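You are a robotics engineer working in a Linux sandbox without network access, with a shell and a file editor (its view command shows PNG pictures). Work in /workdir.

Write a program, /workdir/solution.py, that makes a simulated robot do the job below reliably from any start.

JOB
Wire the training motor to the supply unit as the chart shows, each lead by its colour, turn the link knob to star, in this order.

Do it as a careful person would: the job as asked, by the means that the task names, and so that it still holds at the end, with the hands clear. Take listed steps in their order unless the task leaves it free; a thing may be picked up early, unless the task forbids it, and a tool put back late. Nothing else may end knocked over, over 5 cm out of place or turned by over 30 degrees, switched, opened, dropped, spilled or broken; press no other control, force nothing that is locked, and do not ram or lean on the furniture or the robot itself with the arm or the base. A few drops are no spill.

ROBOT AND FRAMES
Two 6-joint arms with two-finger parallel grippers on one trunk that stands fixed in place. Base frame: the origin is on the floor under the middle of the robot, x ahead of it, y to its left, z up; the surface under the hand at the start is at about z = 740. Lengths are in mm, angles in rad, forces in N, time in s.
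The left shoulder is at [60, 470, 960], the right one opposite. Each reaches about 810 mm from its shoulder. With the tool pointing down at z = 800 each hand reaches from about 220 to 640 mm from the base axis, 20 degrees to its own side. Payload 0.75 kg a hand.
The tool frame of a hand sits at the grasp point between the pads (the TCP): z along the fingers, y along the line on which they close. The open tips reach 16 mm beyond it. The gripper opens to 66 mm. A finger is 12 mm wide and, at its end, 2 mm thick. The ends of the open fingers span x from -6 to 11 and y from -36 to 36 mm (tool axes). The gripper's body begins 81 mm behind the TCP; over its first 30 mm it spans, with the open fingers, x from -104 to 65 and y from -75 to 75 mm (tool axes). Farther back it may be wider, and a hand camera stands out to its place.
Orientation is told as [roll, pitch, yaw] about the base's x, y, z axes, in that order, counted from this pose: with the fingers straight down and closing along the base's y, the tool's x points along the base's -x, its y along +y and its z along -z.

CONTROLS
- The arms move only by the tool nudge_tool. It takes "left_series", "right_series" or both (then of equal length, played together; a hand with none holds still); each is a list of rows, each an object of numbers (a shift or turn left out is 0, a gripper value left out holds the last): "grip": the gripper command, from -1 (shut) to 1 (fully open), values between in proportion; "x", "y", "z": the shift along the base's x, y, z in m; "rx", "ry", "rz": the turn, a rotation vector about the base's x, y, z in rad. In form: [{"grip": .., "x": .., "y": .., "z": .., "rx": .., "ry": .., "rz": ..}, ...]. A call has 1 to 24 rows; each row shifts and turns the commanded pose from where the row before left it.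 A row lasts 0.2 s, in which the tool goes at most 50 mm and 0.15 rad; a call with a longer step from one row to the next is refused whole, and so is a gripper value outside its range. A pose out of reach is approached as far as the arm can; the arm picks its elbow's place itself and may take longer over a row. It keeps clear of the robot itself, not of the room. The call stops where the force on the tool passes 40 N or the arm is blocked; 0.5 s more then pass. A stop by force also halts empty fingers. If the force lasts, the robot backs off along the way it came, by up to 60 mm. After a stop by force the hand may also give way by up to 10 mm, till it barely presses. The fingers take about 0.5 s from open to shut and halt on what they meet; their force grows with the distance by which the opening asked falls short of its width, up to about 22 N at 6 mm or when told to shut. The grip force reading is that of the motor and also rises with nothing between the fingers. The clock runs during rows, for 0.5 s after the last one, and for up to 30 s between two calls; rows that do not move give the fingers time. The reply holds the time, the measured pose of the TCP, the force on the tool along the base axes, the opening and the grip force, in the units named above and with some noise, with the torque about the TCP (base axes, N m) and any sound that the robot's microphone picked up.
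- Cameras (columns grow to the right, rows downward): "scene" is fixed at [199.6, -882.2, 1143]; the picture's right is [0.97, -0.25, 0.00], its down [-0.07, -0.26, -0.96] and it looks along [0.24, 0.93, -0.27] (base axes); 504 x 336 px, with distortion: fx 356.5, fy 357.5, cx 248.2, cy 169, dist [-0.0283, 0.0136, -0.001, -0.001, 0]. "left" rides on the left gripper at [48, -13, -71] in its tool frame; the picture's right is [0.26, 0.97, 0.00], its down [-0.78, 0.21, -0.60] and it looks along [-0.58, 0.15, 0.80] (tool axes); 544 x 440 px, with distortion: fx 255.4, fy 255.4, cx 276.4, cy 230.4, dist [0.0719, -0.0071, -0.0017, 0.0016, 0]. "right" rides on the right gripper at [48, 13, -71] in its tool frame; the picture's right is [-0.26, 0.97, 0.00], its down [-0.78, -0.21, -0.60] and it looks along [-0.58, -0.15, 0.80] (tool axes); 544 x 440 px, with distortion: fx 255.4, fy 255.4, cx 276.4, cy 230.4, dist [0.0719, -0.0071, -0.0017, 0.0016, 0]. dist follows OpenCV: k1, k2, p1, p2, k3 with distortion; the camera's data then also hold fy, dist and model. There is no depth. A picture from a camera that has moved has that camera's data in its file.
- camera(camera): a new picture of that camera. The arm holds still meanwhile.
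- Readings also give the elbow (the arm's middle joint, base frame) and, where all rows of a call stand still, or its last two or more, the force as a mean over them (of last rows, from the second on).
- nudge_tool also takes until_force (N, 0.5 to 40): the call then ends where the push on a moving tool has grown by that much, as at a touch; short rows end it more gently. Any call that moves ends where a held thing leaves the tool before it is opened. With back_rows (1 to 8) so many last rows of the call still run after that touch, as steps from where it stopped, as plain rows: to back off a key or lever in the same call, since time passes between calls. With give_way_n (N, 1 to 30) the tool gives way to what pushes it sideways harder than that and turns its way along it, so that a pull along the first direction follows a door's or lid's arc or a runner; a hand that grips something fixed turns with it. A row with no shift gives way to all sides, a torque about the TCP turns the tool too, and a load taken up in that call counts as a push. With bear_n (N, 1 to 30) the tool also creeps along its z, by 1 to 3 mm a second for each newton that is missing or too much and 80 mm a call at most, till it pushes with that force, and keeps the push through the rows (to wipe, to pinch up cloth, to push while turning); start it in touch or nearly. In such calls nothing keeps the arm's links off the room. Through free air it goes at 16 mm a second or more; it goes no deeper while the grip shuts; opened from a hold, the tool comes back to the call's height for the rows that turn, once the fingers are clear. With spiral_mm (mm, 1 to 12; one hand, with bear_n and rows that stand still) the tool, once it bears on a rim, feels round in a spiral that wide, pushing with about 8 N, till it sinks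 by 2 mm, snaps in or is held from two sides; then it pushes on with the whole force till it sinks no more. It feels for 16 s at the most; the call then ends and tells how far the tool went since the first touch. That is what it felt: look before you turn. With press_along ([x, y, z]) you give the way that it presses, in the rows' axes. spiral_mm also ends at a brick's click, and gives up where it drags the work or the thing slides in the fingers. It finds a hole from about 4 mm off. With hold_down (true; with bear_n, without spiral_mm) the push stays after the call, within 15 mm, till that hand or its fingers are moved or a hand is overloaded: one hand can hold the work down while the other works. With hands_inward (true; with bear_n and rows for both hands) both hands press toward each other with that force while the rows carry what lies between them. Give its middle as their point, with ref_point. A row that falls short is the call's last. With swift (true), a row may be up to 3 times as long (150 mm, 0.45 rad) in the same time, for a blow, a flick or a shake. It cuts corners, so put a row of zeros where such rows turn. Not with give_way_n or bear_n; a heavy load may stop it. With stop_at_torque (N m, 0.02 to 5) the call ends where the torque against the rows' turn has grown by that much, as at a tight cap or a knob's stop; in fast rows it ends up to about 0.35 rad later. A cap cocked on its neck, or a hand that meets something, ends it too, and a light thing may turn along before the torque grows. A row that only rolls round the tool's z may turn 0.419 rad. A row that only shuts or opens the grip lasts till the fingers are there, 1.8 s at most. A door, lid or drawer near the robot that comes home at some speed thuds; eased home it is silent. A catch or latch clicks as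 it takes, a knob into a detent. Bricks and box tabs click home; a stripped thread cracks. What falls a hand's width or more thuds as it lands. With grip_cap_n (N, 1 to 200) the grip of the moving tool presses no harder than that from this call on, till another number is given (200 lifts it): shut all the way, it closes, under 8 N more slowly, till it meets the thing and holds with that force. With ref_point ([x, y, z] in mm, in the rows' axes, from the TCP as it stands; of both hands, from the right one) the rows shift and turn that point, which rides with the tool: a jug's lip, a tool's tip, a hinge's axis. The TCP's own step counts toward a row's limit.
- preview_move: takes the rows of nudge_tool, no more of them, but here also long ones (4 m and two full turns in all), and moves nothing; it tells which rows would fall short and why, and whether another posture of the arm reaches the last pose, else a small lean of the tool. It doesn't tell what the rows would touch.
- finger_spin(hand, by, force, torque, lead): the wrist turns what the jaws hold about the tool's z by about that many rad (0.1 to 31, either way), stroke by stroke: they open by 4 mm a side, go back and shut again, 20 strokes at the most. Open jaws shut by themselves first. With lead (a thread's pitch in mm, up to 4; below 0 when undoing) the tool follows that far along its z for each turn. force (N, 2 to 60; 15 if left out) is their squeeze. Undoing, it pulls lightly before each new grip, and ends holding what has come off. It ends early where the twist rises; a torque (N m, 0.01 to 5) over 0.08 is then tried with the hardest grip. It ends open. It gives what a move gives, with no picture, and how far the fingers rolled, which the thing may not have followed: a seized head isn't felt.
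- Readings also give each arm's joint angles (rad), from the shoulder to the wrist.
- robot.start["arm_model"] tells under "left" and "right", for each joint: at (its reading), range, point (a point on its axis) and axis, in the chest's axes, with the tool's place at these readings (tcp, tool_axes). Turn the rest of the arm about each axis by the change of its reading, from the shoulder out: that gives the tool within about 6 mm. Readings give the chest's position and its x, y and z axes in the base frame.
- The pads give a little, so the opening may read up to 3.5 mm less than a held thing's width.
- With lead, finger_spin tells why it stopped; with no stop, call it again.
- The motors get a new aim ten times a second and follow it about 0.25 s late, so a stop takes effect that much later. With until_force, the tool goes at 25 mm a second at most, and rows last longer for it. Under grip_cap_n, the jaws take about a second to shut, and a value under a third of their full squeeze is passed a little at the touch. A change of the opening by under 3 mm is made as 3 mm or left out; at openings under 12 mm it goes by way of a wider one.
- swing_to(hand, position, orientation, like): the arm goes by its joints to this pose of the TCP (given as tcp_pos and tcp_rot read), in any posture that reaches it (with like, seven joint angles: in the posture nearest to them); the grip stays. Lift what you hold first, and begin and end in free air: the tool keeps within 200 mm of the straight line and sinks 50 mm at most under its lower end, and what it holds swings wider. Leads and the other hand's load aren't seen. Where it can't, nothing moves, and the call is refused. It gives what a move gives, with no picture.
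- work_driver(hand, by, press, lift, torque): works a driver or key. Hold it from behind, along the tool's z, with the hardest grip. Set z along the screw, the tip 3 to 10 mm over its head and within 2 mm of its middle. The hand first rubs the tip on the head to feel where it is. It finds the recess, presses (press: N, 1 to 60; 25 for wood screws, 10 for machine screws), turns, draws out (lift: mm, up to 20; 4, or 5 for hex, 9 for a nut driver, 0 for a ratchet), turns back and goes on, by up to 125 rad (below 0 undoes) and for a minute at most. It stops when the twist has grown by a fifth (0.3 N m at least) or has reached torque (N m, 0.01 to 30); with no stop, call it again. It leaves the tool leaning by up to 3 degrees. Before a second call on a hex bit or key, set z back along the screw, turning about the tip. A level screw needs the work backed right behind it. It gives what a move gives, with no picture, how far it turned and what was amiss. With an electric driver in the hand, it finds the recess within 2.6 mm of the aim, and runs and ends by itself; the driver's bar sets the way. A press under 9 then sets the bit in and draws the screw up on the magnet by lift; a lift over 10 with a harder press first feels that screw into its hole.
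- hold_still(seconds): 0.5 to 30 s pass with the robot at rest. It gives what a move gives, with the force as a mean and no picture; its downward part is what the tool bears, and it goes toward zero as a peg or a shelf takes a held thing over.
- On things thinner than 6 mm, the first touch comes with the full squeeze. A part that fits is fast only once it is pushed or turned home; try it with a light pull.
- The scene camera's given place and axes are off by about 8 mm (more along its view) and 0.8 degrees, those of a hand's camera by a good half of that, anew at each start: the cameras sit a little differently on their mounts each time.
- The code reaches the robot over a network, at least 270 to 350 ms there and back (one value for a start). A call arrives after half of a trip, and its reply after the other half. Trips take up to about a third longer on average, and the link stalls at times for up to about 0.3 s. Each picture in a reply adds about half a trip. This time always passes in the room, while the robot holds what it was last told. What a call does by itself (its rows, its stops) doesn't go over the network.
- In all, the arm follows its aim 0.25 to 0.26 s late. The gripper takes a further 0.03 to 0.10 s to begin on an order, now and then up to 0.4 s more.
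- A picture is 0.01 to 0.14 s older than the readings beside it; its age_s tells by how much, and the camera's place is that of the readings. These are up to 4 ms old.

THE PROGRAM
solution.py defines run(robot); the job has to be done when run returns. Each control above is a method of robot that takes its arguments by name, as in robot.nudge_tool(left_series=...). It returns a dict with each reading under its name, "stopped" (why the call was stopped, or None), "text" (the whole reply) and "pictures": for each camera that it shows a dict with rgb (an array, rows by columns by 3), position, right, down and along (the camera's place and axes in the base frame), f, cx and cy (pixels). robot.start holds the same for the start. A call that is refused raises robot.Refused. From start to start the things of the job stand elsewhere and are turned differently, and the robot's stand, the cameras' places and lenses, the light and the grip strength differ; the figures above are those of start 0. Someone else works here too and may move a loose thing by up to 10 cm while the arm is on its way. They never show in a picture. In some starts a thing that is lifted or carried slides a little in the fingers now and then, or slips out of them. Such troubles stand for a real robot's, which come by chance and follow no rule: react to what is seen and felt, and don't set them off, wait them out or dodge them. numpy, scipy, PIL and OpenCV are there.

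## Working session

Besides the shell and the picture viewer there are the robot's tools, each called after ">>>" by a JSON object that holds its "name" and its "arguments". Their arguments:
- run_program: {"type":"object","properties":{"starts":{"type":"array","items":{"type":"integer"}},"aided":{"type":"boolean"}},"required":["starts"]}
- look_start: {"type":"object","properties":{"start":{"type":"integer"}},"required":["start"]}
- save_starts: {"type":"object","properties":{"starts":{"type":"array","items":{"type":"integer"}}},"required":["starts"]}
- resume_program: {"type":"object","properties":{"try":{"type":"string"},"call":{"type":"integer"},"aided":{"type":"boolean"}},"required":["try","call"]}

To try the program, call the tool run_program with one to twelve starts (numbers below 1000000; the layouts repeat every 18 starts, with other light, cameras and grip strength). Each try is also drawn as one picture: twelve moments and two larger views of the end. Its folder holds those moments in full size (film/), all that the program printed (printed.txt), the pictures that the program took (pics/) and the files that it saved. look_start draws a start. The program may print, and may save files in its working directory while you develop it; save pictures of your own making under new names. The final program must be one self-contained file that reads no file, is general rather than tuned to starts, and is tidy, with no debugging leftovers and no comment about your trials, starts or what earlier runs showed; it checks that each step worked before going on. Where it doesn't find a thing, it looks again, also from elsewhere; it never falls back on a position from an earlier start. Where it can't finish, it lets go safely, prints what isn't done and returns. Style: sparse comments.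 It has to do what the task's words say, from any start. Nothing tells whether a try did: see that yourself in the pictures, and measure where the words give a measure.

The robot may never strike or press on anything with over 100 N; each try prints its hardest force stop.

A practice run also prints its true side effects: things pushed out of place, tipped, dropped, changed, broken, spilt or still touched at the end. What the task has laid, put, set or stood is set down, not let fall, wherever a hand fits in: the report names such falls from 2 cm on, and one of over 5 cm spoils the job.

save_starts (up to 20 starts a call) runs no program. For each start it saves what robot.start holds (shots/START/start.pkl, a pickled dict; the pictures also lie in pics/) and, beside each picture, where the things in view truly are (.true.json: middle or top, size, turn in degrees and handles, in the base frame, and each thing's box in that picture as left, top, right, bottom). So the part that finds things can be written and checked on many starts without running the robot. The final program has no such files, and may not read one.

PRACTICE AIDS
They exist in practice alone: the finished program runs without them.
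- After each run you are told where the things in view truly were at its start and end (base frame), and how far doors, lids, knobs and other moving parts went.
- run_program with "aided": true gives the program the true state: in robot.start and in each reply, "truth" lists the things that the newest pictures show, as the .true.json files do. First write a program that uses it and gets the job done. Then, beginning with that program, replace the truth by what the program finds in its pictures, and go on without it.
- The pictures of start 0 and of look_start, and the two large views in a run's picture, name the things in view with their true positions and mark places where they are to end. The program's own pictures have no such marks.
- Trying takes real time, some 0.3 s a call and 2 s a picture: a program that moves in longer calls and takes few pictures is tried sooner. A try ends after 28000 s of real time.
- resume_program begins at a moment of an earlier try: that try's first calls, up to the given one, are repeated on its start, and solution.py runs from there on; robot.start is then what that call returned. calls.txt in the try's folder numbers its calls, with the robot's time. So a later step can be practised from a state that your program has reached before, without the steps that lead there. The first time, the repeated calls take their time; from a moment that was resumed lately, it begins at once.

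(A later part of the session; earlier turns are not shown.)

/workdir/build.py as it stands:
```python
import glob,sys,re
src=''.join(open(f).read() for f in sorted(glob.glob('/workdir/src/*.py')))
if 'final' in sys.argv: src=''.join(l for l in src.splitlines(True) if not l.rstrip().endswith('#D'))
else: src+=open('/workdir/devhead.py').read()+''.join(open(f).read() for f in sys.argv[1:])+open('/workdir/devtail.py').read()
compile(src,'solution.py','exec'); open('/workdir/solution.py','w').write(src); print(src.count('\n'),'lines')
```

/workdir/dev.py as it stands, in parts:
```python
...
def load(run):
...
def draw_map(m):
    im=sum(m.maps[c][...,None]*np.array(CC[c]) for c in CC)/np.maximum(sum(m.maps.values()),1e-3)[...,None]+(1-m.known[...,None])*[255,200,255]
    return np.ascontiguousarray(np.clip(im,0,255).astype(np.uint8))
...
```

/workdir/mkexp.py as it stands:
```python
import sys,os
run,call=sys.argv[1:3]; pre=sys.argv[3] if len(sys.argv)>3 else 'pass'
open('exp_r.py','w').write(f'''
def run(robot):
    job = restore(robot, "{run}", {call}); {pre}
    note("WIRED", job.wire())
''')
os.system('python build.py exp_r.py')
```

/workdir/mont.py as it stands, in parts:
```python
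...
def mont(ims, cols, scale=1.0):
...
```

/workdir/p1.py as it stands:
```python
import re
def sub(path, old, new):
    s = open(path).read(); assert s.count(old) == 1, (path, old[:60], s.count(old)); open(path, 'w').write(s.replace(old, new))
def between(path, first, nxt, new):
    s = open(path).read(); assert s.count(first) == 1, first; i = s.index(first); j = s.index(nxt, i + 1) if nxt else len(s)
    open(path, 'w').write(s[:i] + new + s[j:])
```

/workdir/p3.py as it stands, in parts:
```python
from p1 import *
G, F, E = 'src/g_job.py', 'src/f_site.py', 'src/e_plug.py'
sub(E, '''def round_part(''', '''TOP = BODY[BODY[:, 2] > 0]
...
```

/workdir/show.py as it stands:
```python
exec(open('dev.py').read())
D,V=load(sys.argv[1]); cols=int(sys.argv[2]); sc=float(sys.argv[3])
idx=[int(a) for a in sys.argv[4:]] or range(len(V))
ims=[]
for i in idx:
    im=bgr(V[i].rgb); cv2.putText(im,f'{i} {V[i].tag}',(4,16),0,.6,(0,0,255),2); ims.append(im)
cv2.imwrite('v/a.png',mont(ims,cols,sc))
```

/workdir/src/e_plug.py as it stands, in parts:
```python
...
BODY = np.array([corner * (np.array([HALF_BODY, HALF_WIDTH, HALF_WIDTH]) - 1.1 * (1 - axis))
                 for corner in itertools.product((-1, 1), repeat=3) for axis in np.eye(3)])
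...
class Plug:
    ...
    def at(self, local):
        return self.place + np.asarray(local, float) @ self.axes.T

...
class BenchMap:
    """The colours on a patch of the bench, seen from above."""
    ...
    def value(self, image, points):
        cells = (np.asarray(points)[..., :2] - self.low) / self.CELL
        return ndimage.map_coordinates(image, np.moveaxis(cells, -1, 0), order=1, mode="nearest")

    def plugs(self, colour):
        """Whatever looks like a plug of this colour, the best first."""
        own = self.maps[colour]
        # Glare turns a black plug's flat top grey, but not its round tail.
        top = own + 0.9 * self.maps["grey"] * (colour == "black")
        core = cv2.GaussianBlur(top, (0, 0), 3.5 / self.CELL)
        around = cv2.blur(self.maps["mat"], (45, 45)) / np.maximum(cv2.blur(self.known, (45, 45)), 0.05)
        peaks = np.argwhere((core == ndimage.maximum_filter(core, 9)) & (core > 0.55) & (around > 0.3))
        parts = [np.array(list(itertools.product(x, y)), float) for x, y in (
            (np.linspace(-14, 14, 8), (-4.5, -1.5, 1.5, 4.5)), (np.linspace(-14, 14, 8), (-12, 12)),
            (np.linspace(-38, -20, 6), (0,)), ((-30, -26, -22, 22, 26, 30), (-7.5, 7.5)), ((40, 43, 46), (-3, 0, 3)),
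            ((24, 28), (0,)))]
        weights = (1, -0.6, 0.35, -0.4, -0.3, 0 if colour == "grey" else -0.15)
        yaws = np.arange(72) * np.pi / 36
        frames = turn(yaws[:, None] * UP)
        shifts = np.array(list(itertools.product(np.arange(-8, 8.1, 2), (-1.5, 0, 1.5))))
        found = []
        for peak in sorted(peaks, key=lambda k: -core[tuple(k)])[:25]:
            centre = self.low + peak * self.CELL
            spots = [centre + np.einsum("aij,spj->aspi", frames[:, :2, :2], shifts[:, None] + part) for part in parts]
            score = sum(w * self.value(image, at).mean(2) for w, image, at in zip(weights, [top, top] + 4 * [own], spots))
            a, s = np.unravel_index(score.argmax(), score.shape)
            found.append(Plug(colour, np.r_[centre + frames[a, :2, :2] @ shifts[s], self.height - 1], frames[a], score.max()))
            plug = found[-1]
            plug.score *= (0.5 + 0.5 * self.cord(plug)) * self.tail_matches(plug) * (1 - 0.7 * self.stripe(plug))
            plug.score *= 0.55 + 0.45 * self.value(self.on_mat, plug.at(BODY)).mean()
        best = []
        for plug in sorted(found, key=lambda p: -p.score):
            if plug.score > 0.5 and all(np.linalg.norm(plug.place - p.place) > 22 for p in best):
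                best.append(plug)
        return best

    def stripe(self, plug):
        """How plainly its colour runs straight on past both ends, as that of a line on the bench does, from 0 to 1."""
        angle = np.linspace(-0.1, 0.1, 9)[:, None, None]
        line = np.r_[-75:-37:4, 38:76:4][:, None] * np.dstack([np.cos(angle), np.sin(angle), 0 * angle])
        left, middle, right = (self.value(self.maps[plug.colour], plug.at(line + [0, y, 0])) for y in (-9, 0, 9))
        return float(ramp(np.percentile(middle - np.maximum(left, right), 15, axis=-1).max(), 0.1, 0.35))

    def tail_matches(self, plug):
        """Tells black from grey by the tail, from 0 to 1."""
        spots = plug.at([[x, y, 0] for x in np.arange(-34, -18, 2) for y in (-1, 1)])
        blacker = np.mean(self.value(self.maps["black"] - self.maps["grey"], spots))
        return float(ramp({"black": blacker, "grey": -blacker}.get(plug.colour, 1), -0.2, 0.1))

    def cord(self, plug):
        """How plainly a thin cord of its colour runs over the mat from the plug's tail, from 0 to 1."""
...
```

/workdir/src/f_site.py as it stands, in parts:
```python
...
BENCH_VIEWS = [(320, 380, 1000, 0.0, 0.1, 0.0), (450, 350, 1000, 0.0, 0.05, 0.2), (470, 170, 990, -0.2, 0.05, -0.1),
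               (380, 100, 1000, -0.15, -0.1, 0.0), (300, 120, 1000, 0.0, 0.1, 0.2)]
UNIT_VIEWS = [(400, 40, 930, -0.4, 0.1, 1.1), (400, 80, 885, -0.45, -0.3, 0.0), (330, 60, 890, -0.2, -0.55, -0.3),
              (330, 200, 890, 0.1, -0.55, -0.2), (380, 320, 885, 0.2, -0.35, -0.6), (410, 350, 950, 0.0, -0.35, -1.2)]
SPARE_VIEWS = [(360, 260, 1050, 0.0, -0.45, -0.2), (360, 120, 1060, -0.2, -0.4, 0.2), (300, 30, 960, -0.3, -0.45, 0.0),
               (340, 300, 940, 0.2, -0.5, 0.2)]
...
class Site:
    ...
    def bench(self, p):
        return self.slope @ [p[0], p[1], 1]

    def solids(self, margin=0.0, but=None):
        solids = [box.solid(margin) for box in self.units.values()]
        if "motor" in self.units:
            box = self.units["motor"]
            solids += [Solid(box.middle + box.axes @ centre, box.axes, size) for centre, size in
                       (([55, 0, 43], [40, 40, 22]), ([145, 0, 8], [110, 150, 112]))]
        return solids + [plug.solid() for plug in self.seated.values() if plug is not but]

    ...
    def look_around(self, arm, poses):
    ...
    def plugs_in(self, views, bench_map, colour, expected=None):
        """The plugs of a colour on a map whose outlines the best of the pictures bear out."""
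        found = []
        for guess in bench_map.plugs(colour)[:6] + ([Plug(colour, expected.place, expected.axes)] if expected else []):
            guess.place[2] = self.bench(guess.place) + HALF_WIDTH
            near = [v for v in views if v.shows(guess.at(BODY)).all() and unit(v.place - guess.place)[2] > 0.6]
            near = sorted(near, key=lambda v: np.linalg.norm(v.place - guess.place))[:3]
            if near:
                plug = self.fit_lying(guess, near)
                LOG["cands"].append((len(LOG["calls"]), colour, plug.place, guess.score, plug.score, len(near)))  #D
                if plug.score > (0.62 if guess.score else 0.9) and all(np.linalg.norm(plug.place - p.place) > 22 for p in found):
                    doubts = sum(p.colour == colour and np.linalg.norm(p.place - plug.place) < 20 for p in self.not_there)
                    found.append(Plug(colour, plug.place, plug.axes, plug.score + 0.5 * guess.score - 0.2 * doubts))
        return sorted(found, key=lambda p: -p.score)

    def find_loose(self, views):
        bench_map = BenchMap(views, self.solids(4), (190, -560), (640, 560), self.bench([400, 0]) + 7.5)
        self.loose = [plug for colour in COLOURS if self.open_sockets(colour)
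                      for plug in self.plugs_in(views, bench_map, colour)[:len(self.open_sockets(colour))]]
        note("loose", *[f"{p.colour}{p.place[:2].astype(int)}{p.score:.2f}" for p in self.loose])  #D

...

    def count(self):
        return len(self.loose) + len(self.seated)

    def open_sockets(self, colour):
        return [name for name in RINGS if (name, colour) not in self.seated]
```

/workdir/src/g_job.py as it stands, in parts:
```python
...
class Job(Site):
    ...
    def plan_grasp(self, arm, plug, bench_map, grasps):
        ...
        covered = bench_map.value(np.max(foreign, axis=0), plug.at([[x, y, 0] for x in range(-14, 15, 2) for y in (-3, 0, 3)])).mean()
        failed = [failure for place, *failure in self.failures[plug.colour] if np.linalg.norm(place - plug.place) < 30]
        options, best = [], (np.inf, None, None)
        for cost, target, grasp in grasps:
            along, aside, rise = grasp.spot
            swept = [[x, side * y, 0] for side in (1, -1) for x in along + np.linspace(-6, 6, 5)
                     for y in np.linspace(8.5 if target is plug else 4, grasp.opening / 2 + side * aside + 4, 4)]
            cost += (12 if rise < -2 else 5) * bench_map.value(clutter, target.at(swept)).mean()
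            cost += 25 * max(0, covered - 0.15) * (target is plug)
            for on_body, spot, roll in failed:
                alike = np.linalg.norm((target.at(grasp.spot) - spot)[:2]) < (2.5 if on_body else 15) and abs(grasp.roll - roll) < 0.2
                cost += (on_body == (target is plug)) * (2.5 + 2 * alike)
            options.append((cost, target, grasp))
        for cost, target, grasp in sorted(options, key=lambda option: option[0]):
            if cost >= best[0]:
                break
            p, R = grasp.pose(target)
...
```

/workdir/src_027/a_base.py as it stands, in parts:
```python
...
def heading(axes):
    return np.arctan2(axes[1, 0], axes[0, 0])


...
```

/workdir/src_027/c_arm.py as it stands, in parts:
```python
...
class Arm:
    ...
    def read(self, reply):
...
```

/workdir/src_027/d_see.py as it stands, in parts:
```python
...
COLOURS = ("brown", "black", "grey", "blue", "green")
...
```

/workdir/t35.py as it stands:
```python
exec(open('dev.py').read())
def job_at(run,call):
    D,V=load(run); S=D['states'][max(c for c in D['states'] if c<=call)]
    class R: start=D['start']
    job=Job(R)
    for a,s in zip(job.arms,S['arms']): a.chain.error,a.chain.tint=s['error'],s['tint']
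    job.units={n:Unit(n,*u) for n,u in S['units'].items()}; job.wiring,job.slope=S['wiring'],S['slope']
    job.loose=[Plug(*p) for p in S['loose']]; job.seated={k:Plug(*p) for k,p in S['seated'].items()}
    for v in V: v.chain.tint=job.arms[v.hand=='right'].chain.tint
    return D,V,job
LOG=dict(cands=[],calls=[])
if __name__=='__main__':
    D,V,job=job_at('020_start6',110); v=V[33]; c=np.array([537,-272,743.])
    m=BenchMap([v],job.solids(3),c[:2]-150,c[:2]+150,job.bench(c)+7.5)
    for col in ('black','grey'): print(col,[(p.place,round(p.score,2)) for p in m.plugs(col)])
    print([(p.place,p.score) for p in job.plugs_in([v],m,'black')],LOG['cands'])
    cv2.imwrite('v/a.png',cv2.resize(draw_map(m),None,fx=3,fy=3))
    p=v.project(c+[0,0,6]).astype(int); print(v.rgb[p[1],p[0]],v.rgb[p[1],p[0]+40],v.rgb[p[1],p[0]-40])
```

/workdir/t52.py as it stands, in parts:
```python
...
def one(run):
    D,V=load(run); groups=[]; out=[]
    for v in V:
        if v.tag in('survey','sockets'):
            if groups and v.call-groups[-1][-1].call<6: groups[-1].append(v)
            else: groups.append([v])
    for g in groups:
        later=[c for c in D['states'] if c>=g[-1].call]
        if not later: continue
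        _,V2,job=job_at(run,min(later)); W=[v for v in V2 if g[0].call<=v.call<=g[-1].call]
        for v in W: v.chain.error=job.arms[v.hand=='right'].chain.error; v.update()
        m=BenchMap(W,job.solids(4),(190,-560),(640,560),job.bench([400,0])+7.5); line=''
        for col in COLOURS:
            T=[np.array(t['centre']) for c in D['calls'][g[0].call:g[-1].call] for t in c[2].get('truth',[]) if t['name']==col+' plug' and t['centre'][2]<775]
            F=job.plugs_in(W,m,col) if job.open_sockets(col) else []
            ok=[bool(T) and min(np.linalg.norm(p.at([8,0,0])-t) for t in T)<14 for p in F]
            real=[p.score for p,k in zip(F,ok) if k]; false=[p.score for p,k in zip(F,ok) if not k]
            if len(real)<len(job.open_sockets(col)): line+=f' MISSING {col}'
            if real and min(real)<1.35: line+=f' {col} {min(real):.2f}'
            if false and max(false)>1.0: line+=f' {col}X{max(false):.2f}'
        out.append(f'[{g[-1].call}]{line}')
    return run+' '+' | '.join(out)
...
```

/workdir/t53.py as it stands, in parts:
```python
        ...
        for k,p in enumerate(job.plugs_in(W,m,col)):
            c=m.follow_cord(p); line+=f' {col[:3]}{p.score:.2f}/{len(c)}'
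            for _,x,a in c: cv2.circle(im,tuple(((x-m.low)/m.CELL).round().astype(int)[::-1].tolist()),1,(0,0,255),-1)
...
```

View /workdir/v/a.png

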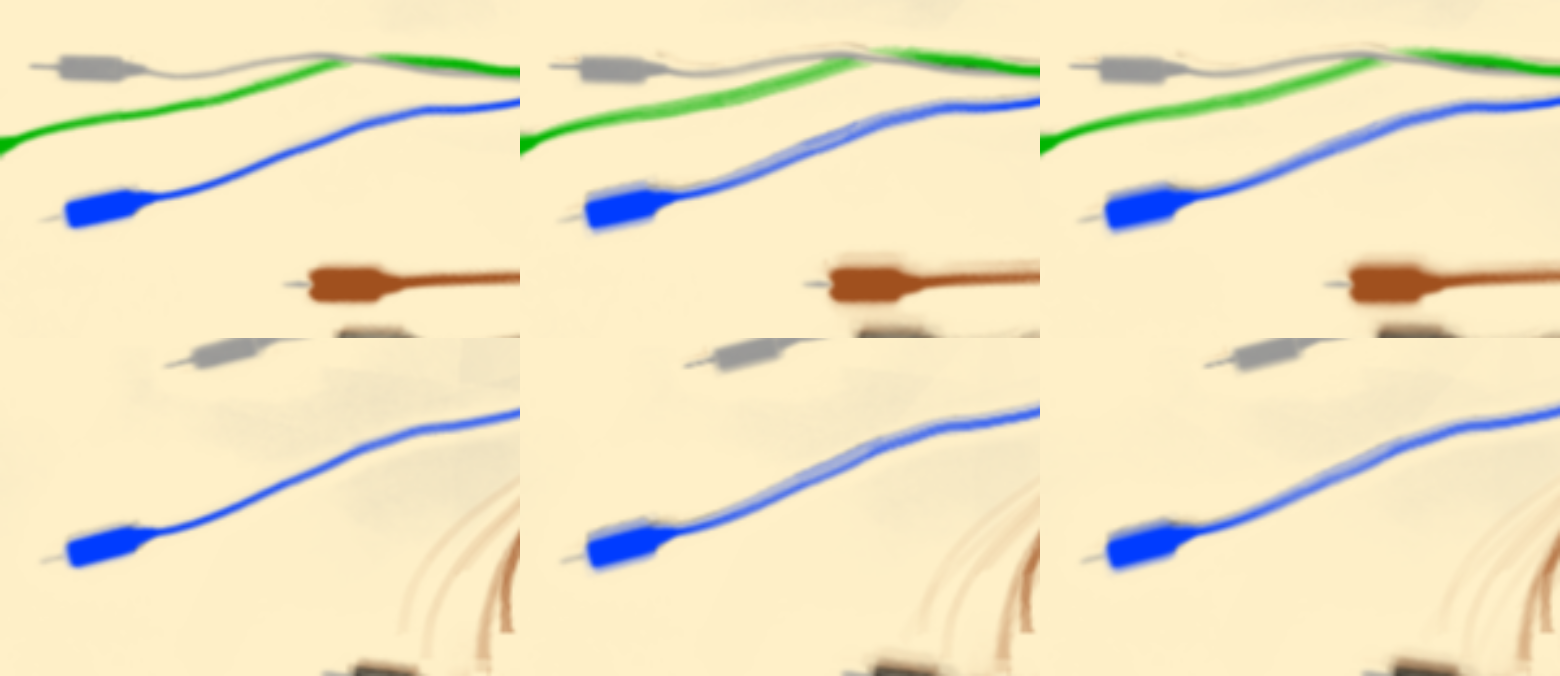

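```bash
cd /workdir && cat > t67.py <<'EOF'
src=open('t35.py').read().split("if __name__")[0]
exec(src)
s=open('src/e_plug.py').read().replace("            plug = found[-1]\n","            plug = found[-1]; plug.score>0.35 and print('   ',plug.place[:2].astype(int),round(np.degrees(heading(plug.axes))),round(plug.score,2),'cord %.2f tail %.2f stripe %.2f mat %.2f'%(self.cord(plug),self.tail_matches(plug),self.stripe(plug),self.value(self.on_mat, plug.at(BODY)).mean()),[round(float(self.value(image, at).mean(2)[a,s]),2) for image, at in zip([top, top] + 4 * [own], spots)])\n")
exec(s)
def note(*a): pass
run,col=sys.argv[1:3]; c=np.array([*map(float,sys.argv[3].split(','))]); ims=[]
for a in sys.argv[4:]:
    i,j=map(int,a.split(':')); D,V=load(run); call=min(k for k in D['states'] if k>=V[j].call); D,V,job=job_at(run,call); W=V[i:j+1]
    m=BenchMap(W,job.solids(4),(190,-560),(640,560),job.bench([400,0])+7.5); print(a); m.plugs(col)
    k=((c-m.low)/m.CELL)[::-1]; ims.append(cv2.resize(cv2.getRectSubPix(draw_map(m),(160,60),tuple(k)),None,fx=3,fy=3))
cv2.imwrite('v/a.png',mont(ims,3,1))
EOF
python t67.py 028_start15 black 510,-160 0:9 0:25 64:73
```

```text
0:9
    [341 121] 130 1.08 cord 0.38 tail 1.00 stripe 0.00 mat 1.00 [0.78, 0.0, 0.85, 0.0, 0.0, 0.0]
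    [ 517 -420] 170 0.81 cord 0.61 tail 1.00 stripe 0.00 mat 0.00 [0.8, 0.33, 0.94, 0.25, 0.02, 0.12]
    [ 546 -420] 10 0.83 cord 0.58 tail 1.00 stripe 0.00 mat 0.00 [0.8, 0.33, 0.95, 0.26, 0.01, 0.01]
    [255 303] 85 0.76 cord 0.03 tail 0.00 stripe 0.00 mat 1.00 [0.77, 0.17, 0.28, 0.0, 0.0, 0.0]
    [257 409] -85 0.54 cord 0.02 tail 0.00 stripe 0.00 mat 0.75 [0.76, 0.43, 0.09, 0.0, 0.0, 0.0]
    [611 399] 0 0.65 cord 0.00 tail 0.00 stripe 0.00 mat 0.50 [0.81, 0.26, 0.0, 0.0, 0.0, 0.0]
    [646 399] 0 0.66 cord 0.00 tail 0.00 stripe 0.00 mat 0.50 [0.82, 0.25, 0.0, 0.0, 0.0, 0.0]
    [590 399] 0 0.64 cord 0.00 tail 0.00 stripe 0.00 mat 0.50 [0.8, 0.27, 0.0, 0.0, 0.0, 0.0]
    [376 399] 0 0.64 cord 0.00 tail 0.00 stripe 0.00 mat 0.50 [0.79, 0.25, 0.0, 0.0, 0.0, 0.0]
    [392 399] 0 0.64 cord 0.00 tail 0.00 stripe 0.00 mat 0.50 [0.79, 0.25, 0.0, 0.0, 0.0, 0.0]
    [398 399] 0 0.64 cord 0.00 tail 0.00 stripe 0.00 mat 0.50 [0.79, 0.25, 0.0, 0.0, 0.0, 0.0]
    [349 399] 0 0.65 cord 0.00 tail 0.00 stripe 0.00 mat 0.50 [0.79, 0.24, 0.0, 0.0, 0.0, 0.0]
    [349 399] 0 0.65 cord 0.00 tail 0.00 stripe 0.00 mat 0.50 [0.79, 0.24, 0.0, 0.0, 0.0, 0.0]
    [257 469] 85 0.55 cord 0.01 tail 0.00 stripe 0.00 mat 0.39 [0.78, 0.44, 0.11, 0.0, 0.0, 0.0]
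    [256 527] -85 0.53 cord 0.00 tail 0.00 stripe 0.00 mat 0.44 [0.77, 0.41, 0.0, 0.0, 0.0, 0.0]
    [417 399] 0 0.63 cord 0.00 tail 0.00 stripe 0.00 mat 0.50 [0.78, 0.26, 0.0, 0.0, 0.0, 0.0]
    [256 485] 85 0.53 cord 0.02 tail 0.00 stripe 0.00 mat 0.44 [0.78, 0.44, 0.04, 0.0, 0.0, 0.0]
    [257 506] 85 0.53 cord 0.02 tail 0.00 stripe 0.00 mat 0.40 [0.78, 0.43, 0.01, 0.0, 0.0, 0.0]
    [543 399] 0 0.59 cord 0.00 tail 0.00 stripe 0.00 mat 0.50 [0.78, 0.32, 0.0, 0.0, 0.0, 0.0]
    [489 400] 0 0.57 cord 0.00 tail 0.00 stripe 0.00 mat 0.50 [0.78, 0.35, 0.0, 0.0, 0.0, 0.0]
    [461 399] 0 0.58 cord 0.00 tail 0.00 stripe 0.00 mat 0.50 [0.75, 0.29, 0.0, 0.0, 0.0, 0.0]
    [ 391 -311] 85 0.79 cord 0.00 tail 0.00 stripe 0.00 mat 1.00 [0.79, 0.0, 0.0, 0.0, 0.0, 0.0]
    [ 603 -422] 5 0.89 cord 0.59 tail 1.00 stripe 0.00 mat 0.50 [0.74, 0.26, 0.92, 0.04, 0.0, 0.0]
    [288 400] -5 0.58 cord 0.00 tail 0.00 stripe 0.00 mat 0.48 [0.73, 0.24, 0.0, 0.0, 0.0, 0.0]
    [255 254] -85 0.81 cord 0.30 tail 0.86 stripe 0.00 mat 1.00 [0.7, 0.18, 0.63, 0.0, 0.0, 0.0]
0:25
    [341 121] 130 1.11 cord 0.42 tail 1.00 stripe 0.00 mat 1.00 [0.81, 0.01, 0.86, 0.0, 0.0, 0.0]
    [ 518 -420] 170 0.81 cord 0.63 tail 1.00 stripe 0.00 mat 0.00 [0.8, 0.31, 0.93, 0.26, 0.02, 0.11]
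    [ 543 -420] 10 0.81 cord 0.60 tail 1.00 stripe 0.00 mat 0.00 [0.8, 0.31, 0.93, 0.28, 0.02, 0.05]
    [255 303] 85 0.76 cord 0.03 tail 0.00 stripe 0.00 mat 1.00 [0.77, 0.17, 0.28, 0.0, 0.0, 0.0]
    [257 409] -85 0.54 cord 0.02 tail 0.00 stripe 0.00 mat 0.75 [0.76, 0.43, 0.09, 0.0, 0.0, 0.0]
    [611 399] 0 0.65 cord 0.00 tail 0.00 stripe 0.00 mat 0.50 [0.81, 0.27, 0.0, 0.0, 0.0, 0.0]
    [646 400] 0 0.66 cord 0.00 tail 0.00 stripe 0.00 mat 0.50 [0.82, 0.27, 0.0, 0.0, 0.0, 0.0]
    [589 400] 0 0.63 cord 0.00 tail 0.00 stripe 0.00 mat 0.39 [0.81, 0.29, 0.0, 0.0, 0.0, 0.0]
    [257 469] 85 0.55 cord 0.01 tail 0.00 stripe 0.00 mat 0.39 [0.78, 0.44, 0.11, 0.0, 0.0, 0.0]
    [256 527] -85 0.53 cord 0.00 tail 0.00 stripe 0.00 mat 0.44 [0.77, 0.41, 0.0, 0.0, 0.0, 0.0]
    [543 399] 5 0.6 cord 0.00 tail 0.00 stripe 0.00 mat 0.31 [0.78, 0.3, 0.0, 0.0, 0.0, 0.0]
    [502 398] 0 0.59 cord 0.00 tail 0.00 stripe 0.00 mat 0.50 [0.77, 0.3, 0.0, 0.0, 0.0, 0.0]
    [256 485] 85 0.53 cord 0.02 tail 0.00 stripe 0.00 mat 0.44 [0.78, 0.44, 0.04, 0.0, 0.0, 0.0]
    [ 392 -309] 85 0.8 cord 0.00 tail 0.00 stripe 0.00 mat 1.00 [0.8, 0.0, 0.0, 0.0, 0.0, 0.0]
    [523 398] 0 0.59 cord 0.00 tail 0.00 stripe 0.00 mat 0.50 [0.77, 0.3, 0.0, 0.0, 0.0, 0.0]
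    [257 506] 85 0.53 cord 0.02 tail 0.00 stripe 0.00 mat 0.40 [0.78, 0.43, 0.01, 0.0, 0.0, 0.0]
    [400 399] 175 0.63 cord 0.00 tail 0.00 stripe 0.00 mat 0.46 [0.79, 0.27, 0.0, 0.0, 0.0, 0.0]
    [367 400] 0 0.62 cord 0.00 tail 0.00 stripe 0.00 mat 0.50 [0.8, 0.29, 0.0, 0.0, 0.0, 0.0]
    [424 398] 0 0.63 cord 0.00 tail 0.00 stripe 0.00 mat 0.50 [0.78, 0.25, 0.0, 0.0, 0.0, 0.0]
    [458 398] 0 0.59 cord 0.00 tail 0.00 stripe 0.00 mat 0.50 [0.76, 0.27, 0.0, 0.0, 0.0, 0.0]
    [331 399] 0 0.59 cord 0.00 tail 0.00 stripe 0.00 mat 0.50 [0.76, 0.28, 0.0, 0.0, 0.0, 0.0]
    [288 400] -5 0.58 cord 0.00 tail 0.00 stripe 0.00 mat 0.48 [0.73, 0.24, 0.0, 0.0, 0.0, 0.0]
    [255 254] -85 0.81 cord 0.30 tail 0.86 stripe 0.00 mat 1.00 [0.7, 0.18, 0.63, 0.0, 0.0, 0.0]
    [256 245] -85 0.71 cord 0.34 tail 0.00 stripe 0.00 mat 1.00 [0.71, 0.18, 0.31, 0.0, 0.0, 0.0]
    [256 224] -85 0.6 cord 0.18 tail 0.00 stripe 0.00 mat 1.00 [0.7, 0.16, 0.0, 0.0, 0.0, 0.0]
64:73
    [ 523 -420] 170 0.82 cord 0.60 tail 1.00 stripe 0.00 mat 0.00 [0.83, 0.32, 0.93, 0.28, 0.02, 0.17]
    [253 299] 90 0.78 cord 0.05 tail 0.42 stripe 0.00 mat 1.00 [0.73, 0.21, 0.5, 0.0, 0.0, 0.0]
    [259 409] 105 0.52 cord 0.00 tail 0.44 stripe 0.00 mat 0.71 [0.78, 0.42, 0.0, 0.0, 0.0, 0.0]
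    [646 399] 0 0.66 cord 0.00 tail 0.00 stripe 0.00 mat 0.50 [0.82, 0.27, 0.0, 0.0, 0.0, 0.0]
    [614 399] 0 0.64 cord 0.00 tail 0.00 stripe 0.00 mat 0.50 [0.81, 0.28, 0.0, 0.0, 0.0, 0.0]
    [589 399] 0 0.62 cord 0.00 tail 0.00 stripe 0.00 mat 0.50 [0.8, 0.29, 0.0, 0.0, 0.0, 0.0]
    [ 589 -422] 0 0.85 cord 0.58 tail 1.00 stripe 0.00 mat 0.00 [0.81, 0.27, 0.84, 0.01, 0.0, 0.59]
    [365 399] 0 0.65 cord 0.00 tail 0.00 stripe 0.00 mat 0.50 [0.8, 0.25, 0.0, 0.0, 0.0, 0.0]
    [397 399] 0 0.65 cord 0.00 tail 0.00 stripe 0.00 mat 0.50 [0.79, 0.25, 0.0, 0.0, 0.0, 0.0]
    [352 399] 0 0.65 cord 0.00 tail 0.00 stripe 0.00 mat 0.50 [0.8, 0.24, 0.0, 0.0, 0.0, 0.0]
    [257 473] 85 0.53 cord 0.00 tail 0.00 stripe 0.00 mat 0.50 [0.78, 0.44, 0.05, 0.0, 0.0, 0.0]
    [420 399] 180 0.62 cord 0.00 tail 0.00 stripe 0.00 mat 0.50 [0.79, 0.27, 0.0, 0.0, 0.0, 0.0]
    [257 528] 90 0.53 cord 0.00 tail 0.00 stripe 0.00 mat 0.50 [0.77, 0.4, 0.0, 0.0, 0.0, 0.0]
    [257 532] -90 0.54 cord 0.00 tail 0.00 stripe 0.00 mat 0.50 [0.77, 0.4, 0.0, 0.0, 0.0, 0.0]
    [258 483] 85 0.52 cord 0.00 tail 0.00 stripe 0.00 mat 0.46 [0.78, 0.46, 0.05, 0.0, 0.0, 0.0]
    [544 400] 0 0.57 cord 0.00 tail 0.00 stripe 0.00 mat 0.50 [0.79, 0.36, 0.0, 0.0, 0.0, 0.0]
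    [257 550] 90 0.53 cord 0.00 tail 0.00 stripe 0.00 mat 0.50 [0.77, 0.39, 0.0, 0.0, 0.0, 0.0]
    [257 456] 90 0.52 cord 0.00 tail 0.00 stripe 0.00 mat 0.50 [0.77, 0.42, 0.0, 0.0, 0.0, 0.0]
    [485 400] 0 0.55 cord 0.00 tail 0.00 stripe 0.00 mat 0.50 [0.78, 0.37, 0.0, 0.0, 0.0, 0.0]
    [457 399] 0 0.57 cord 0.00 tail 0.00 stripe 0.00 mat 0.50 [0.75, 0.3, 0.0, 0.0, 0.0, 0.0]
    [257 418] -85 0.55 cord 0.00 tail 0.00 stripe 0.00 mat 0.50 [0.75, 0.38, 0.07, 0.0, 0.0, 0.0]
    [255 255] -85 0.76 cord 0.28 tail 1.00 stripe 0.00 mat 1.00 [0.71, 0.3, 0.65, 0.0, 0.0, 0.0]
    [256 264] -80 0.81 cord 0.23 tail 1.00 stripe 0.00 mat 1.00 [0.74, 0.28, 0.68, 0.0, 0.0, 0.0]
    [281 400] 175 0.59 cord 0.00 tail 0.00 stripe 0.00 mat 0.48 [0.74, 0.25, 0.0, 0.0, 0.0, 0.0]
    [ 365 -245] 105 0.74 cord 0.00 tail 0.00 stripe 0.00 mat 1.00 [0.74, 0.0, 0.0, 0.0, 0.0, 0.0]
```

View /workdir/v/a.png

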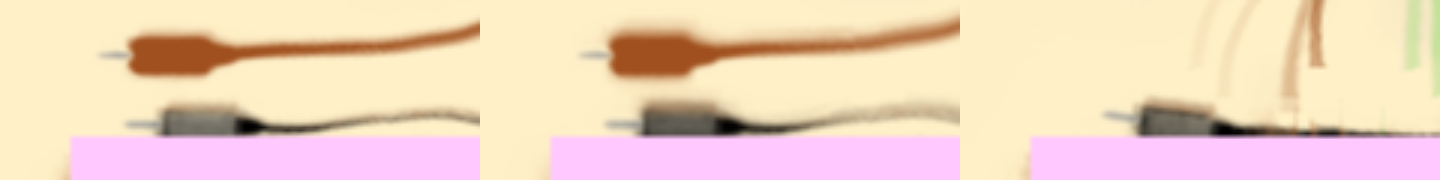

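```bash
cd /workdir && cat > p4.py <<'EOF'
from p1 import *
E = 'src/e_plug.py'
sub(E, '''        core = cv2.GaussianBlur(top, (0, 0), 3.5 / self.CELL)
''', '''        core, known = (cv2.GaussianBlur(a, (0, 0), 3.5 / self.CELL) for a in (top, self.known))
        core = core / np.maximum(known, 0.7) * (ndimage.maximum_filter(own, 51) > 0.5)
''')
sub(E, "[:25]:", "[:90]:")
between(E, "            found.append(Plug(colour, np.r_[centre", "        best = []", '''            plug = Plug(colour, np.r_[centre + frames[a, :2, :2] @ shifts[s], self.height - 1], frames[a], score.max())
            if plug.score > 0.5:
                plug.score *= (0.5 + 0.5 * self.cord(plug)) * self.tail_matches(plug) * (1 - 0.7 * self.stripe(plug))
                plug.score *= 0.55 + 0.45 * self.value(self.on_mat, plug.at(BODY)).mean()
                found.append(plug)
''')
sub(E, "if plug.score > 0.5 and all(", "if plug.score > 0.45 and all(")
EOF
python p4.py; sed -i 's/Pool(6)/Pool(2)/' t52.py; time python t52.py 028 027 | cut -c1-260
```

```text
028_start15 [261] brownX1.04 black 1.01 | [345] black 1.16 grey 1.26 | [462] black 1.20 | [569]
027_start1 [62] | [249] blackX1.15
027_start12 [62] brownX1.28 greyX1.08 | [215] brownX1.16
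027_start14 [62] brownX1.08 blackX1.02 | [271] MISSING brown brownX1.21 greyX1.10 | [373] brownX1.10
027_start15 [62] | [206] brownX1.13 black 0.95 | [303] black 1.12 | [362] black 1.15
027_start17 [62] blackX1.18 grey 1.20 | [214] MISSING grey | [338] greyX1.02
027_start3 [62] brownX1.02 blackX1.10 greyX1.10 | [215] brownX1.15 blackX1.08 greyX1.06
027_start4 [62] brownX1.24 blackX1.13 | [207] brownX1.22 | [370] greyX1.02
027_start5 [62] black 1.34 | [198] brownX1.07 | [379] greyX1.05 | [441]
027_start6 [62] | [219] brownX1.16 blackX1.21
027_start9 [62] blackX1.05 greyX1.06 | [136] blackX1.01 | [294] blackX1.05
real	1m53.956s
user	3m28.693s
sys	0m2.747s
```

```bash
cd /workdir && sed -i "s/line+=f' {col}X{max(false):.2f}'/line+=f' {col}X{max(false):.2f}{[p for p,k in zip(F,ok) if not k][0].place[:2].astype(int)}'/; s/line+=f' MISSING {col}'/line+=f' MISSING {col}{T[-1:]}{V.index(g[0])}:{V.index(g[-1])}'/" t52.py && python t52.py 027 | cut -c1-330
```

```text
027_start1 [62] | [249] blackX1.15[ 473 -477]
027_start12 [62] brownX1.28[ 627 -441] greyX1.08[283 497] | [215] brownX1.16[ 627 -442]
027_start14 [62] brownX1.08[ 625 -570] blackX1.02[ 515 -527] | [271] MISSING brown[array([ 385., -250.,  749.])]49:58 brownX1.21[ 624 -570] greyX1.10[642 250] | [373] brownX1.10[ 625 -569]
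027_start15 [62] | [206] brownX1.13[ 631 -456] black 0.95 | [303] black 1.12 | [362] black 1.15
027_start17 [62] blackX1.18[ 443 -523] grey 1.20 | [214] MISSING grey[array([ 270., -397.,  746.])]44:53 | [338] greyX1.02[573 276]
027_start3 [62] brownX1.02[ 632 -515] blackX1.10[ 480 -477] greyX1.10[299 348] | [215] brownX1.15[ 631 -515] blackX1.08[ 502 -476] greyX1.06[385 347]
027_start4 [62] brownX1.24[ 568 -568] blackX1.13[ 541 -528] | [207] brownX1.22[ 569 -567] | [370] greyX1.02[ 216 -487]
027_start5 [62] black 1.34 | [198] brownX1.07[ 436 -510] | [379] greyX1.05[232 447] | [441]
027_start6 [62] | [219] brownX1.16[ 632 -452] blackX1.21[ 565 -421]
027_start9 [62] blackX1.05[ 600 -517] greyX1.06[ 302 -488] | [136] blackX1.01[ 582 -517] | [294] blackX1.05[ 582 -518]
```

```bash
cd /workdir && cat > t68.py <<'EOF'
exec(open('t35.py').read().split("if __name__")[0])
def note(*a): pass
ims=[]
for a in sys.argv[1:]:
    run,i,j=a.split(':'); i,j=int(i),int(j); D,V=load(run); call=min(k for k in D['states'] if k>=V[j].call); D,V,job=job_at(run,call); W=V[i:j+1]
    m=BenchMap(W,job.solids(4),(190,-560),(640,560),job.bench([400,0])+7.5); im=draw_map(m); im[m.on_mat<0.5]=im[m.on_mat<0.5]*0.7
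    for col in COLOURS:
        for p in m.plugs(col)[:4]:
            k=tuple(((p.place[:2]-m.low)/m.CELL).round().astype(int)[::-1].tolist()); cv2.putText(im,f'{col[:3]}{p.score:.2f}',k,0,.4,(0,0,255))
    ims.append(im)
cv2.imwrite('v/a.png',mont(ims,2,1))
EOF
python t68.py 027_start14:49:58 027_start17:44:53 027_start12:0:27 027_start3:0:27
```

```text
(no output)
```

View /workdir/v/a.png

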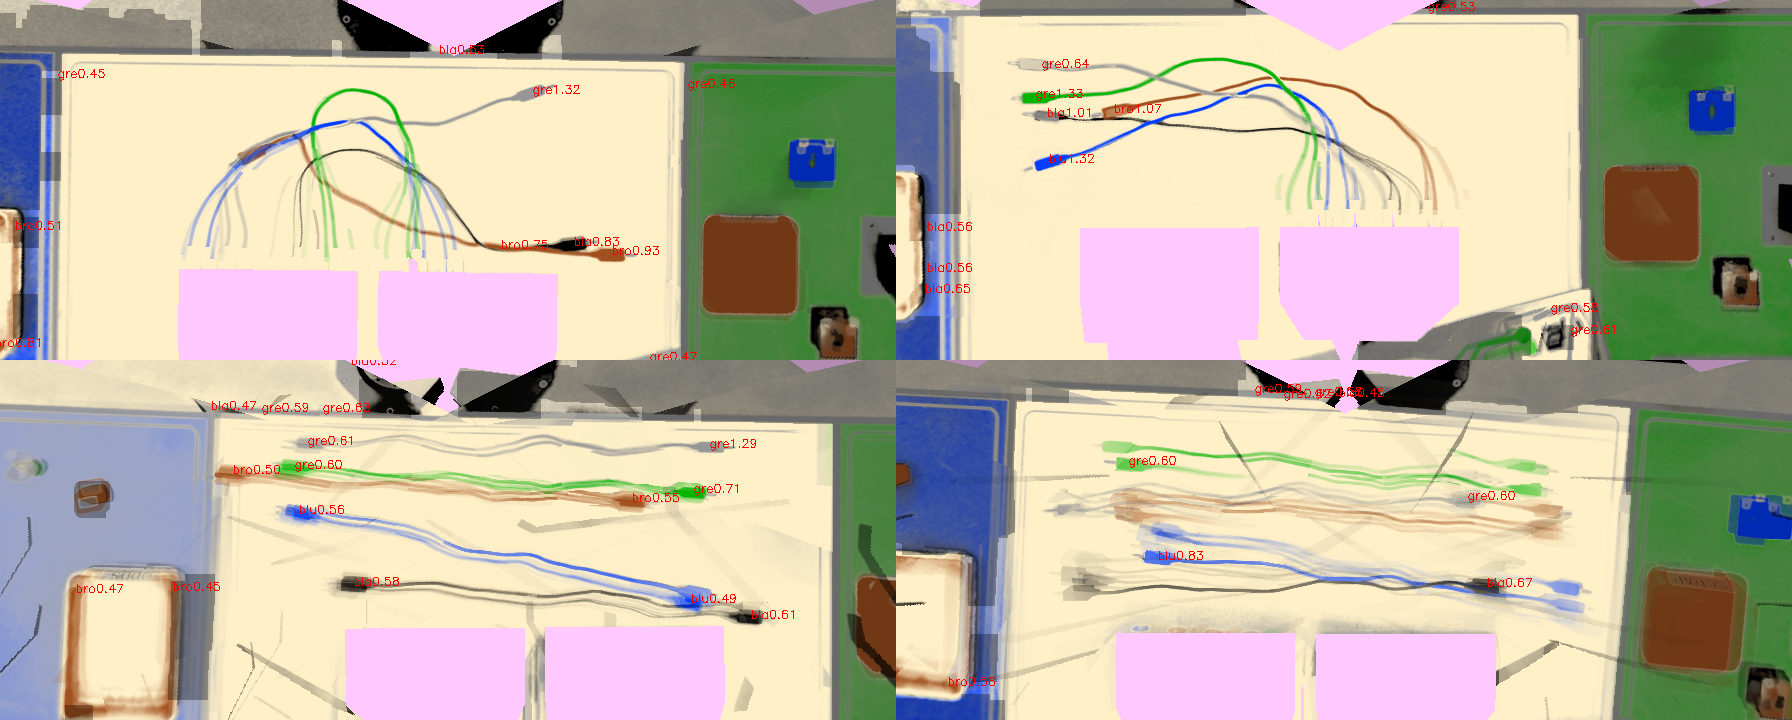

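```bash
cd /workdir && cat > p5.py <<'EOF'
from p1 import *
F, G = 'src/f_site.py', 'src/g_job.py'
sub(F, '''                    found.append(Plug(colour, plug.place, plug.axes, plug.score + 0.5 * guess.score - 0.2 * doubts))
''', '''                    doubts += 2 * (1 - bench_map.value(bench_map.on_mat, plug.at(BODY)).mean())
                    found.append(Plug(colour, plug.place, plug.axes, plug.score + 0.5 * guess.score - 0.2 * doubts))
''')
between(F, '    def find_loose(', '    def count(', '''    def find_loose(self, views, before=()):
        """Notes the likeliest plugs; one that was seen before and is missing now is taken to lie where it did."""
        bench_map, self.loose = BenchMap(views, self.solids(4), (190, -560), (640, 560), self.bench([400, 0]) + 7.5), []
        for colour in filter(self.open_sockets, COLOURS):
            found = self.plugs_in(views, bench_map, colour)
            found += [Plug(colour, old.place, old.axes, 0.9) for old in before
                      if old.colour == colour and all(p.score < 0.9 or np.linalg.norm(p.place - old.place) > 150 for p in found)]
            self.loose += sorted(found, key=lambda p: -p.score)[:len(self.open_sockets(colour))]
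        note("loose", *[f"{p.colour}{p.place[:2].astype(int)}{p.score:.2f}" for p in self.loose])  #D

    def scan(self):
        """Finds the loose plugs anew, with more pictures while some are in doubt."""
        views, before = [], self.loose
        for poses in (BENCH_VIEWS, UNIT_VIEWS[1:5], SPARE_VIEWS):
            views += [v for arm in sorted(self.arms, key=lambda arm: not arm.busy) for v in self.look_around(arm, poses)]
            self.find_loose(views, before)
            if self.count() == 10 and all(plug.score > 0.95 for plug in self.loose):
                break

''')
sub(F, "                for p in self.not_there", "                for p in self.not_there") if 0 else None
EOF
python p5.py && python mkexp.py 027_start1 356; sed -n 354,358p runs/027_start1/calls.txt
```

```text
1950 lines
354 663.0 s nudge_tool
355 664.6 s nudge_tool
356 666.3 s nudge_tool
357 670.9 s nudge_tool
358 672.4 s nudge_tool
```

>>> {"name": "resume_program", "arguments": {"try": "027_start1", "call": 356, "aided": true}}

```text
start 1: the program ran to its end; ended at 774 s after 58 calls; force stops 0; side effects: none; picture: runs/029_start1/film.png
truly, at the start (base frame, mm): brown lead middle [373.0, -125.0, 743.0]; brown plug middle [394.0, 135.0, 746.0], turned 27.0 degrees; brown plug middle [358.0, -387.0, 746.0], turned 156.0 degrees; black lead middle [493.0, -144.0, 745.0]; black plug middle [511.0, 116.0, 746.0], turned -91.0 degrees; black plug middle [478.0, -406.0, 746.0], turned 51.0 degrees; grey lead middle [372.0, 39.0, 744.0]; grey plug middle [391.0, 298.0, 746.0], turned 7.0 degrees; grey plug middle [381.0, -221.0, 747.0], turned -87.0 degrees; blue lead middle [489.0, -3.0, 743.0]; blue plug middle [522.0, 250.0, 746.0], turned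 95.0 degrees; blue plug middle [431.0, -249.0, 746.0], turned 169.0 degrees; green lead middle [470.0, 47.0, 743.0]; green plug middle [441.0, 307.0, 746.0], turned 108.0 degrees; green plug middle [511.0, -212.0, 746.0], turned 63.0 degrees; link knob middle [582.0, -170.0, 830.0], turned to -45.0 degrees (shut -45.0, open 45.0)
truly, at the end (base frame, mm): brown lead middle [469.0, -50.0, 790.0]; brown plug middle [521.0, 159.0, 788.0], turned -80.0 degrees; brown plug middle [522.0, -170.0, 788.0], turned -86.0 degrees; black lead middle [457.0, -61.0, 766.0]; black plug middle [522.0, 120.0, 788.0], turned 119.0 degrees; black plug middle [522.0, -130.0, 788.0], turned -165.0 degrees; grey lead middle [436.0, -24.0, 776.0]; grey plug middle [522.0, 80.0, 788.0], turned -78.0 degrees; grey plug middle [522.0, -210.0, 788.0], turned -80.0 degrees; blue lead middle [465.0, -75.0, 761.0]; blue plug middle [522.0, 40.0, 788.0], turned -90.0 degrees; blue plug middle [522.0, -250.0, 788.0], turned 90.0 degrees; green lead middle [447.0, -90.0, 805.0]; green plug middle [522.0, 0.0, 788.0], turned -90.0 degrees; green plug middle [522.0, -90.0, 788.0], turned -152.0 degrees; link knob middle [582.0, -170.0, 830.0], turned to -45.0 degrees (shut -45.0, open 45.0)
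truly, parts that move: link knob turns from -45 (shut) to 45 (open) degrees: -45 at the start, -45 to -45 on the way, -45 at the end
Trying anew: the grey plug sits badly in the fingers.
```

```bash
cd /workdir && grep -v -E "  in |push|inspect" runs/029_start1/log.txt | cut -c1-170; python show.py 029_start1 4 0.8 0 1 2 3 4 5 6 7
```

```text
[356] TASK grey motor right 15.0 [ 402.61 -141.92  746.14] 
[359] view 0 above grey
[359] grasp right 0.34 6.78 (True, array([-4. ,  0. , -1.2]), array([15.,  0.]), 26)
[359] grasp left 0.34 8.07 (array([391.05, -89.41, 741.91]), array([ 0,  0, -3]), array([20.,  0.]), 20)
[359] grasp right 0.34 7.37 (array([391.05, -89.41, 741.91]), array([ 0,  0, -3]), array([0., 0.]), 20)
[362] view 1 near grey
[362] near [ 398.99 -134.21  745.03] 5.61 [-5.39 -0.48] 0.73 0.65 T[ 397 -140  746] e[ 3.7 -2.  -1.7]
[367]   down [0.06 0.97 0.57] [-3.9 -6.7  4. ]
[368] shut 13.0 [-2.29 -0.   16.14] 14.76 T[ 398 -140  746] e[ 3.7 -1.8 -1.7]
[371] view 2 held grey
[371] hold 3.1 0.0 [ 0.49 -0.    0.41] 0.1 T[ 441 -195  751] e[34.5 23.  39.6]
[371] TROUBLE the grey plug sits badly in the fingers
[373] put down [ 391.61 -129.18  747.29] 2.9
[375] TASK grey motor right 15.0 [ 391.61 -129.18  747.29] 
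[378] view 3 above grey
[380] view 4 above grey
[380] grasp right 0.0 0.38 (True, array([-4. ,  0. , -2.8]), array([15.,  0.]), 26)
[383] view 5 near grey
[383] near [ 367.09 -166.01  746.9 ] 7.14 [-1.4  -1.13] 0.89 0.79 T[ 362 -170  748] e[ 1.9 -3.3 -1.3]
[387]   down [-1.12  0.1  -0.14] [0.8 1.1 2.3]
[388] shut 12.2 [-3.34  0.   13.96] 14.78 T[ 360 -170  746] e[ 3.8 -3.3  0.7]
[391] view 6 held grey
[391] hold 12.2 0.96 [ 1.9  -0.24  0.03] 1.41 T[ 487 -198  789] e[ 3.5 -3.5 -0.7]
[391] ring [0.   0.08 0.09] roll -0.0 452.76
[404] SEATED motor grey T[ 522 -210  788] t90
[407] view 7 seat brown
[410] view 8 seat grey
[412] view 9 seat green
[414] view 10 seat brown
[414] WIRED True
```

View /workdir/v/a.png

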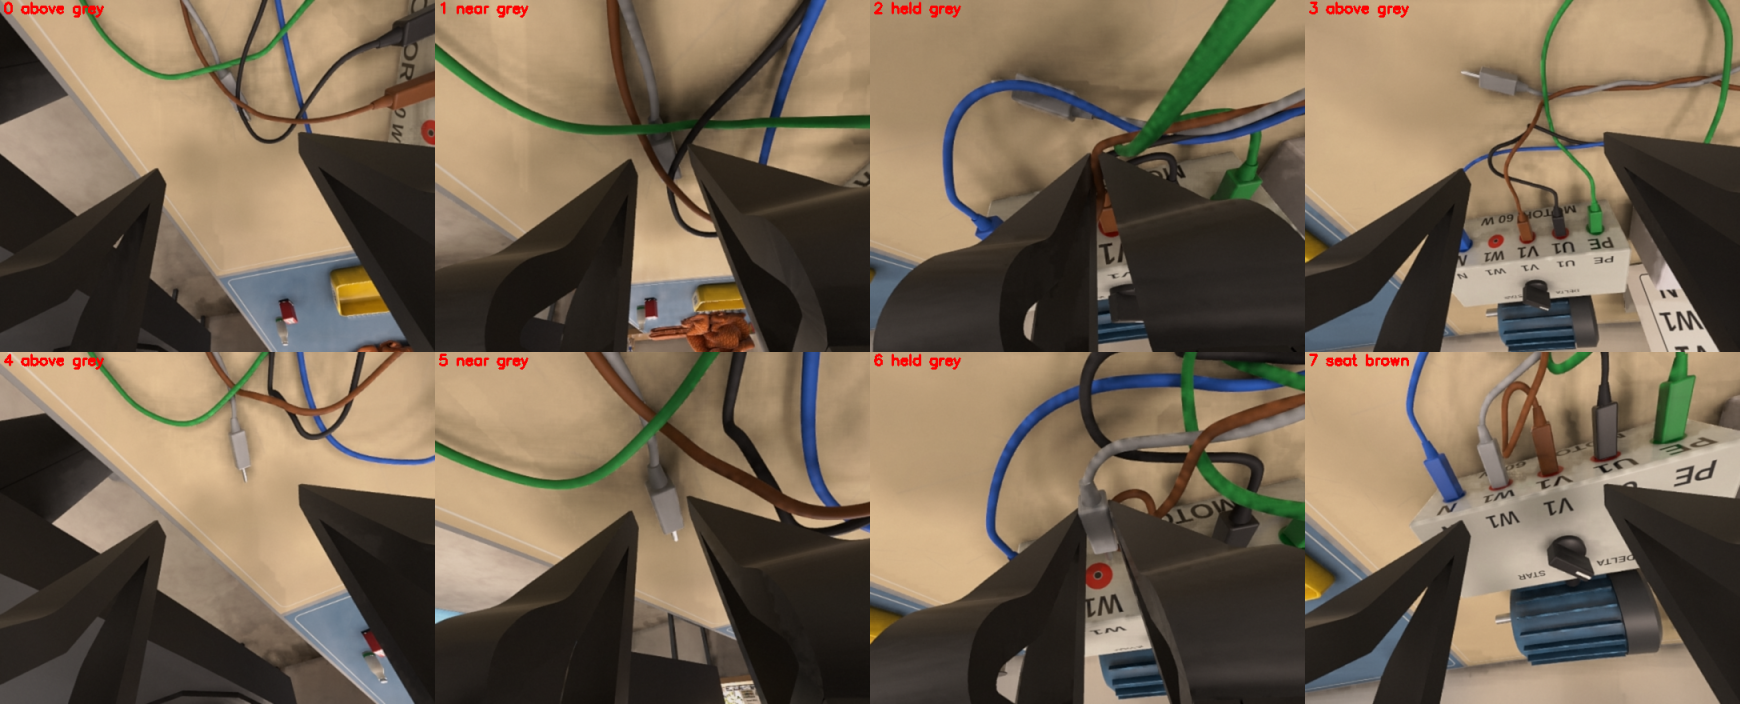

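```bash
cd /workdir && sed -i 's/cost += 25 \* max(0, covered - 0.15)/cost += 40 * max(0, covered - 0.13)/' src/g_job.py && python build.py
```

```text
1946 lines
```

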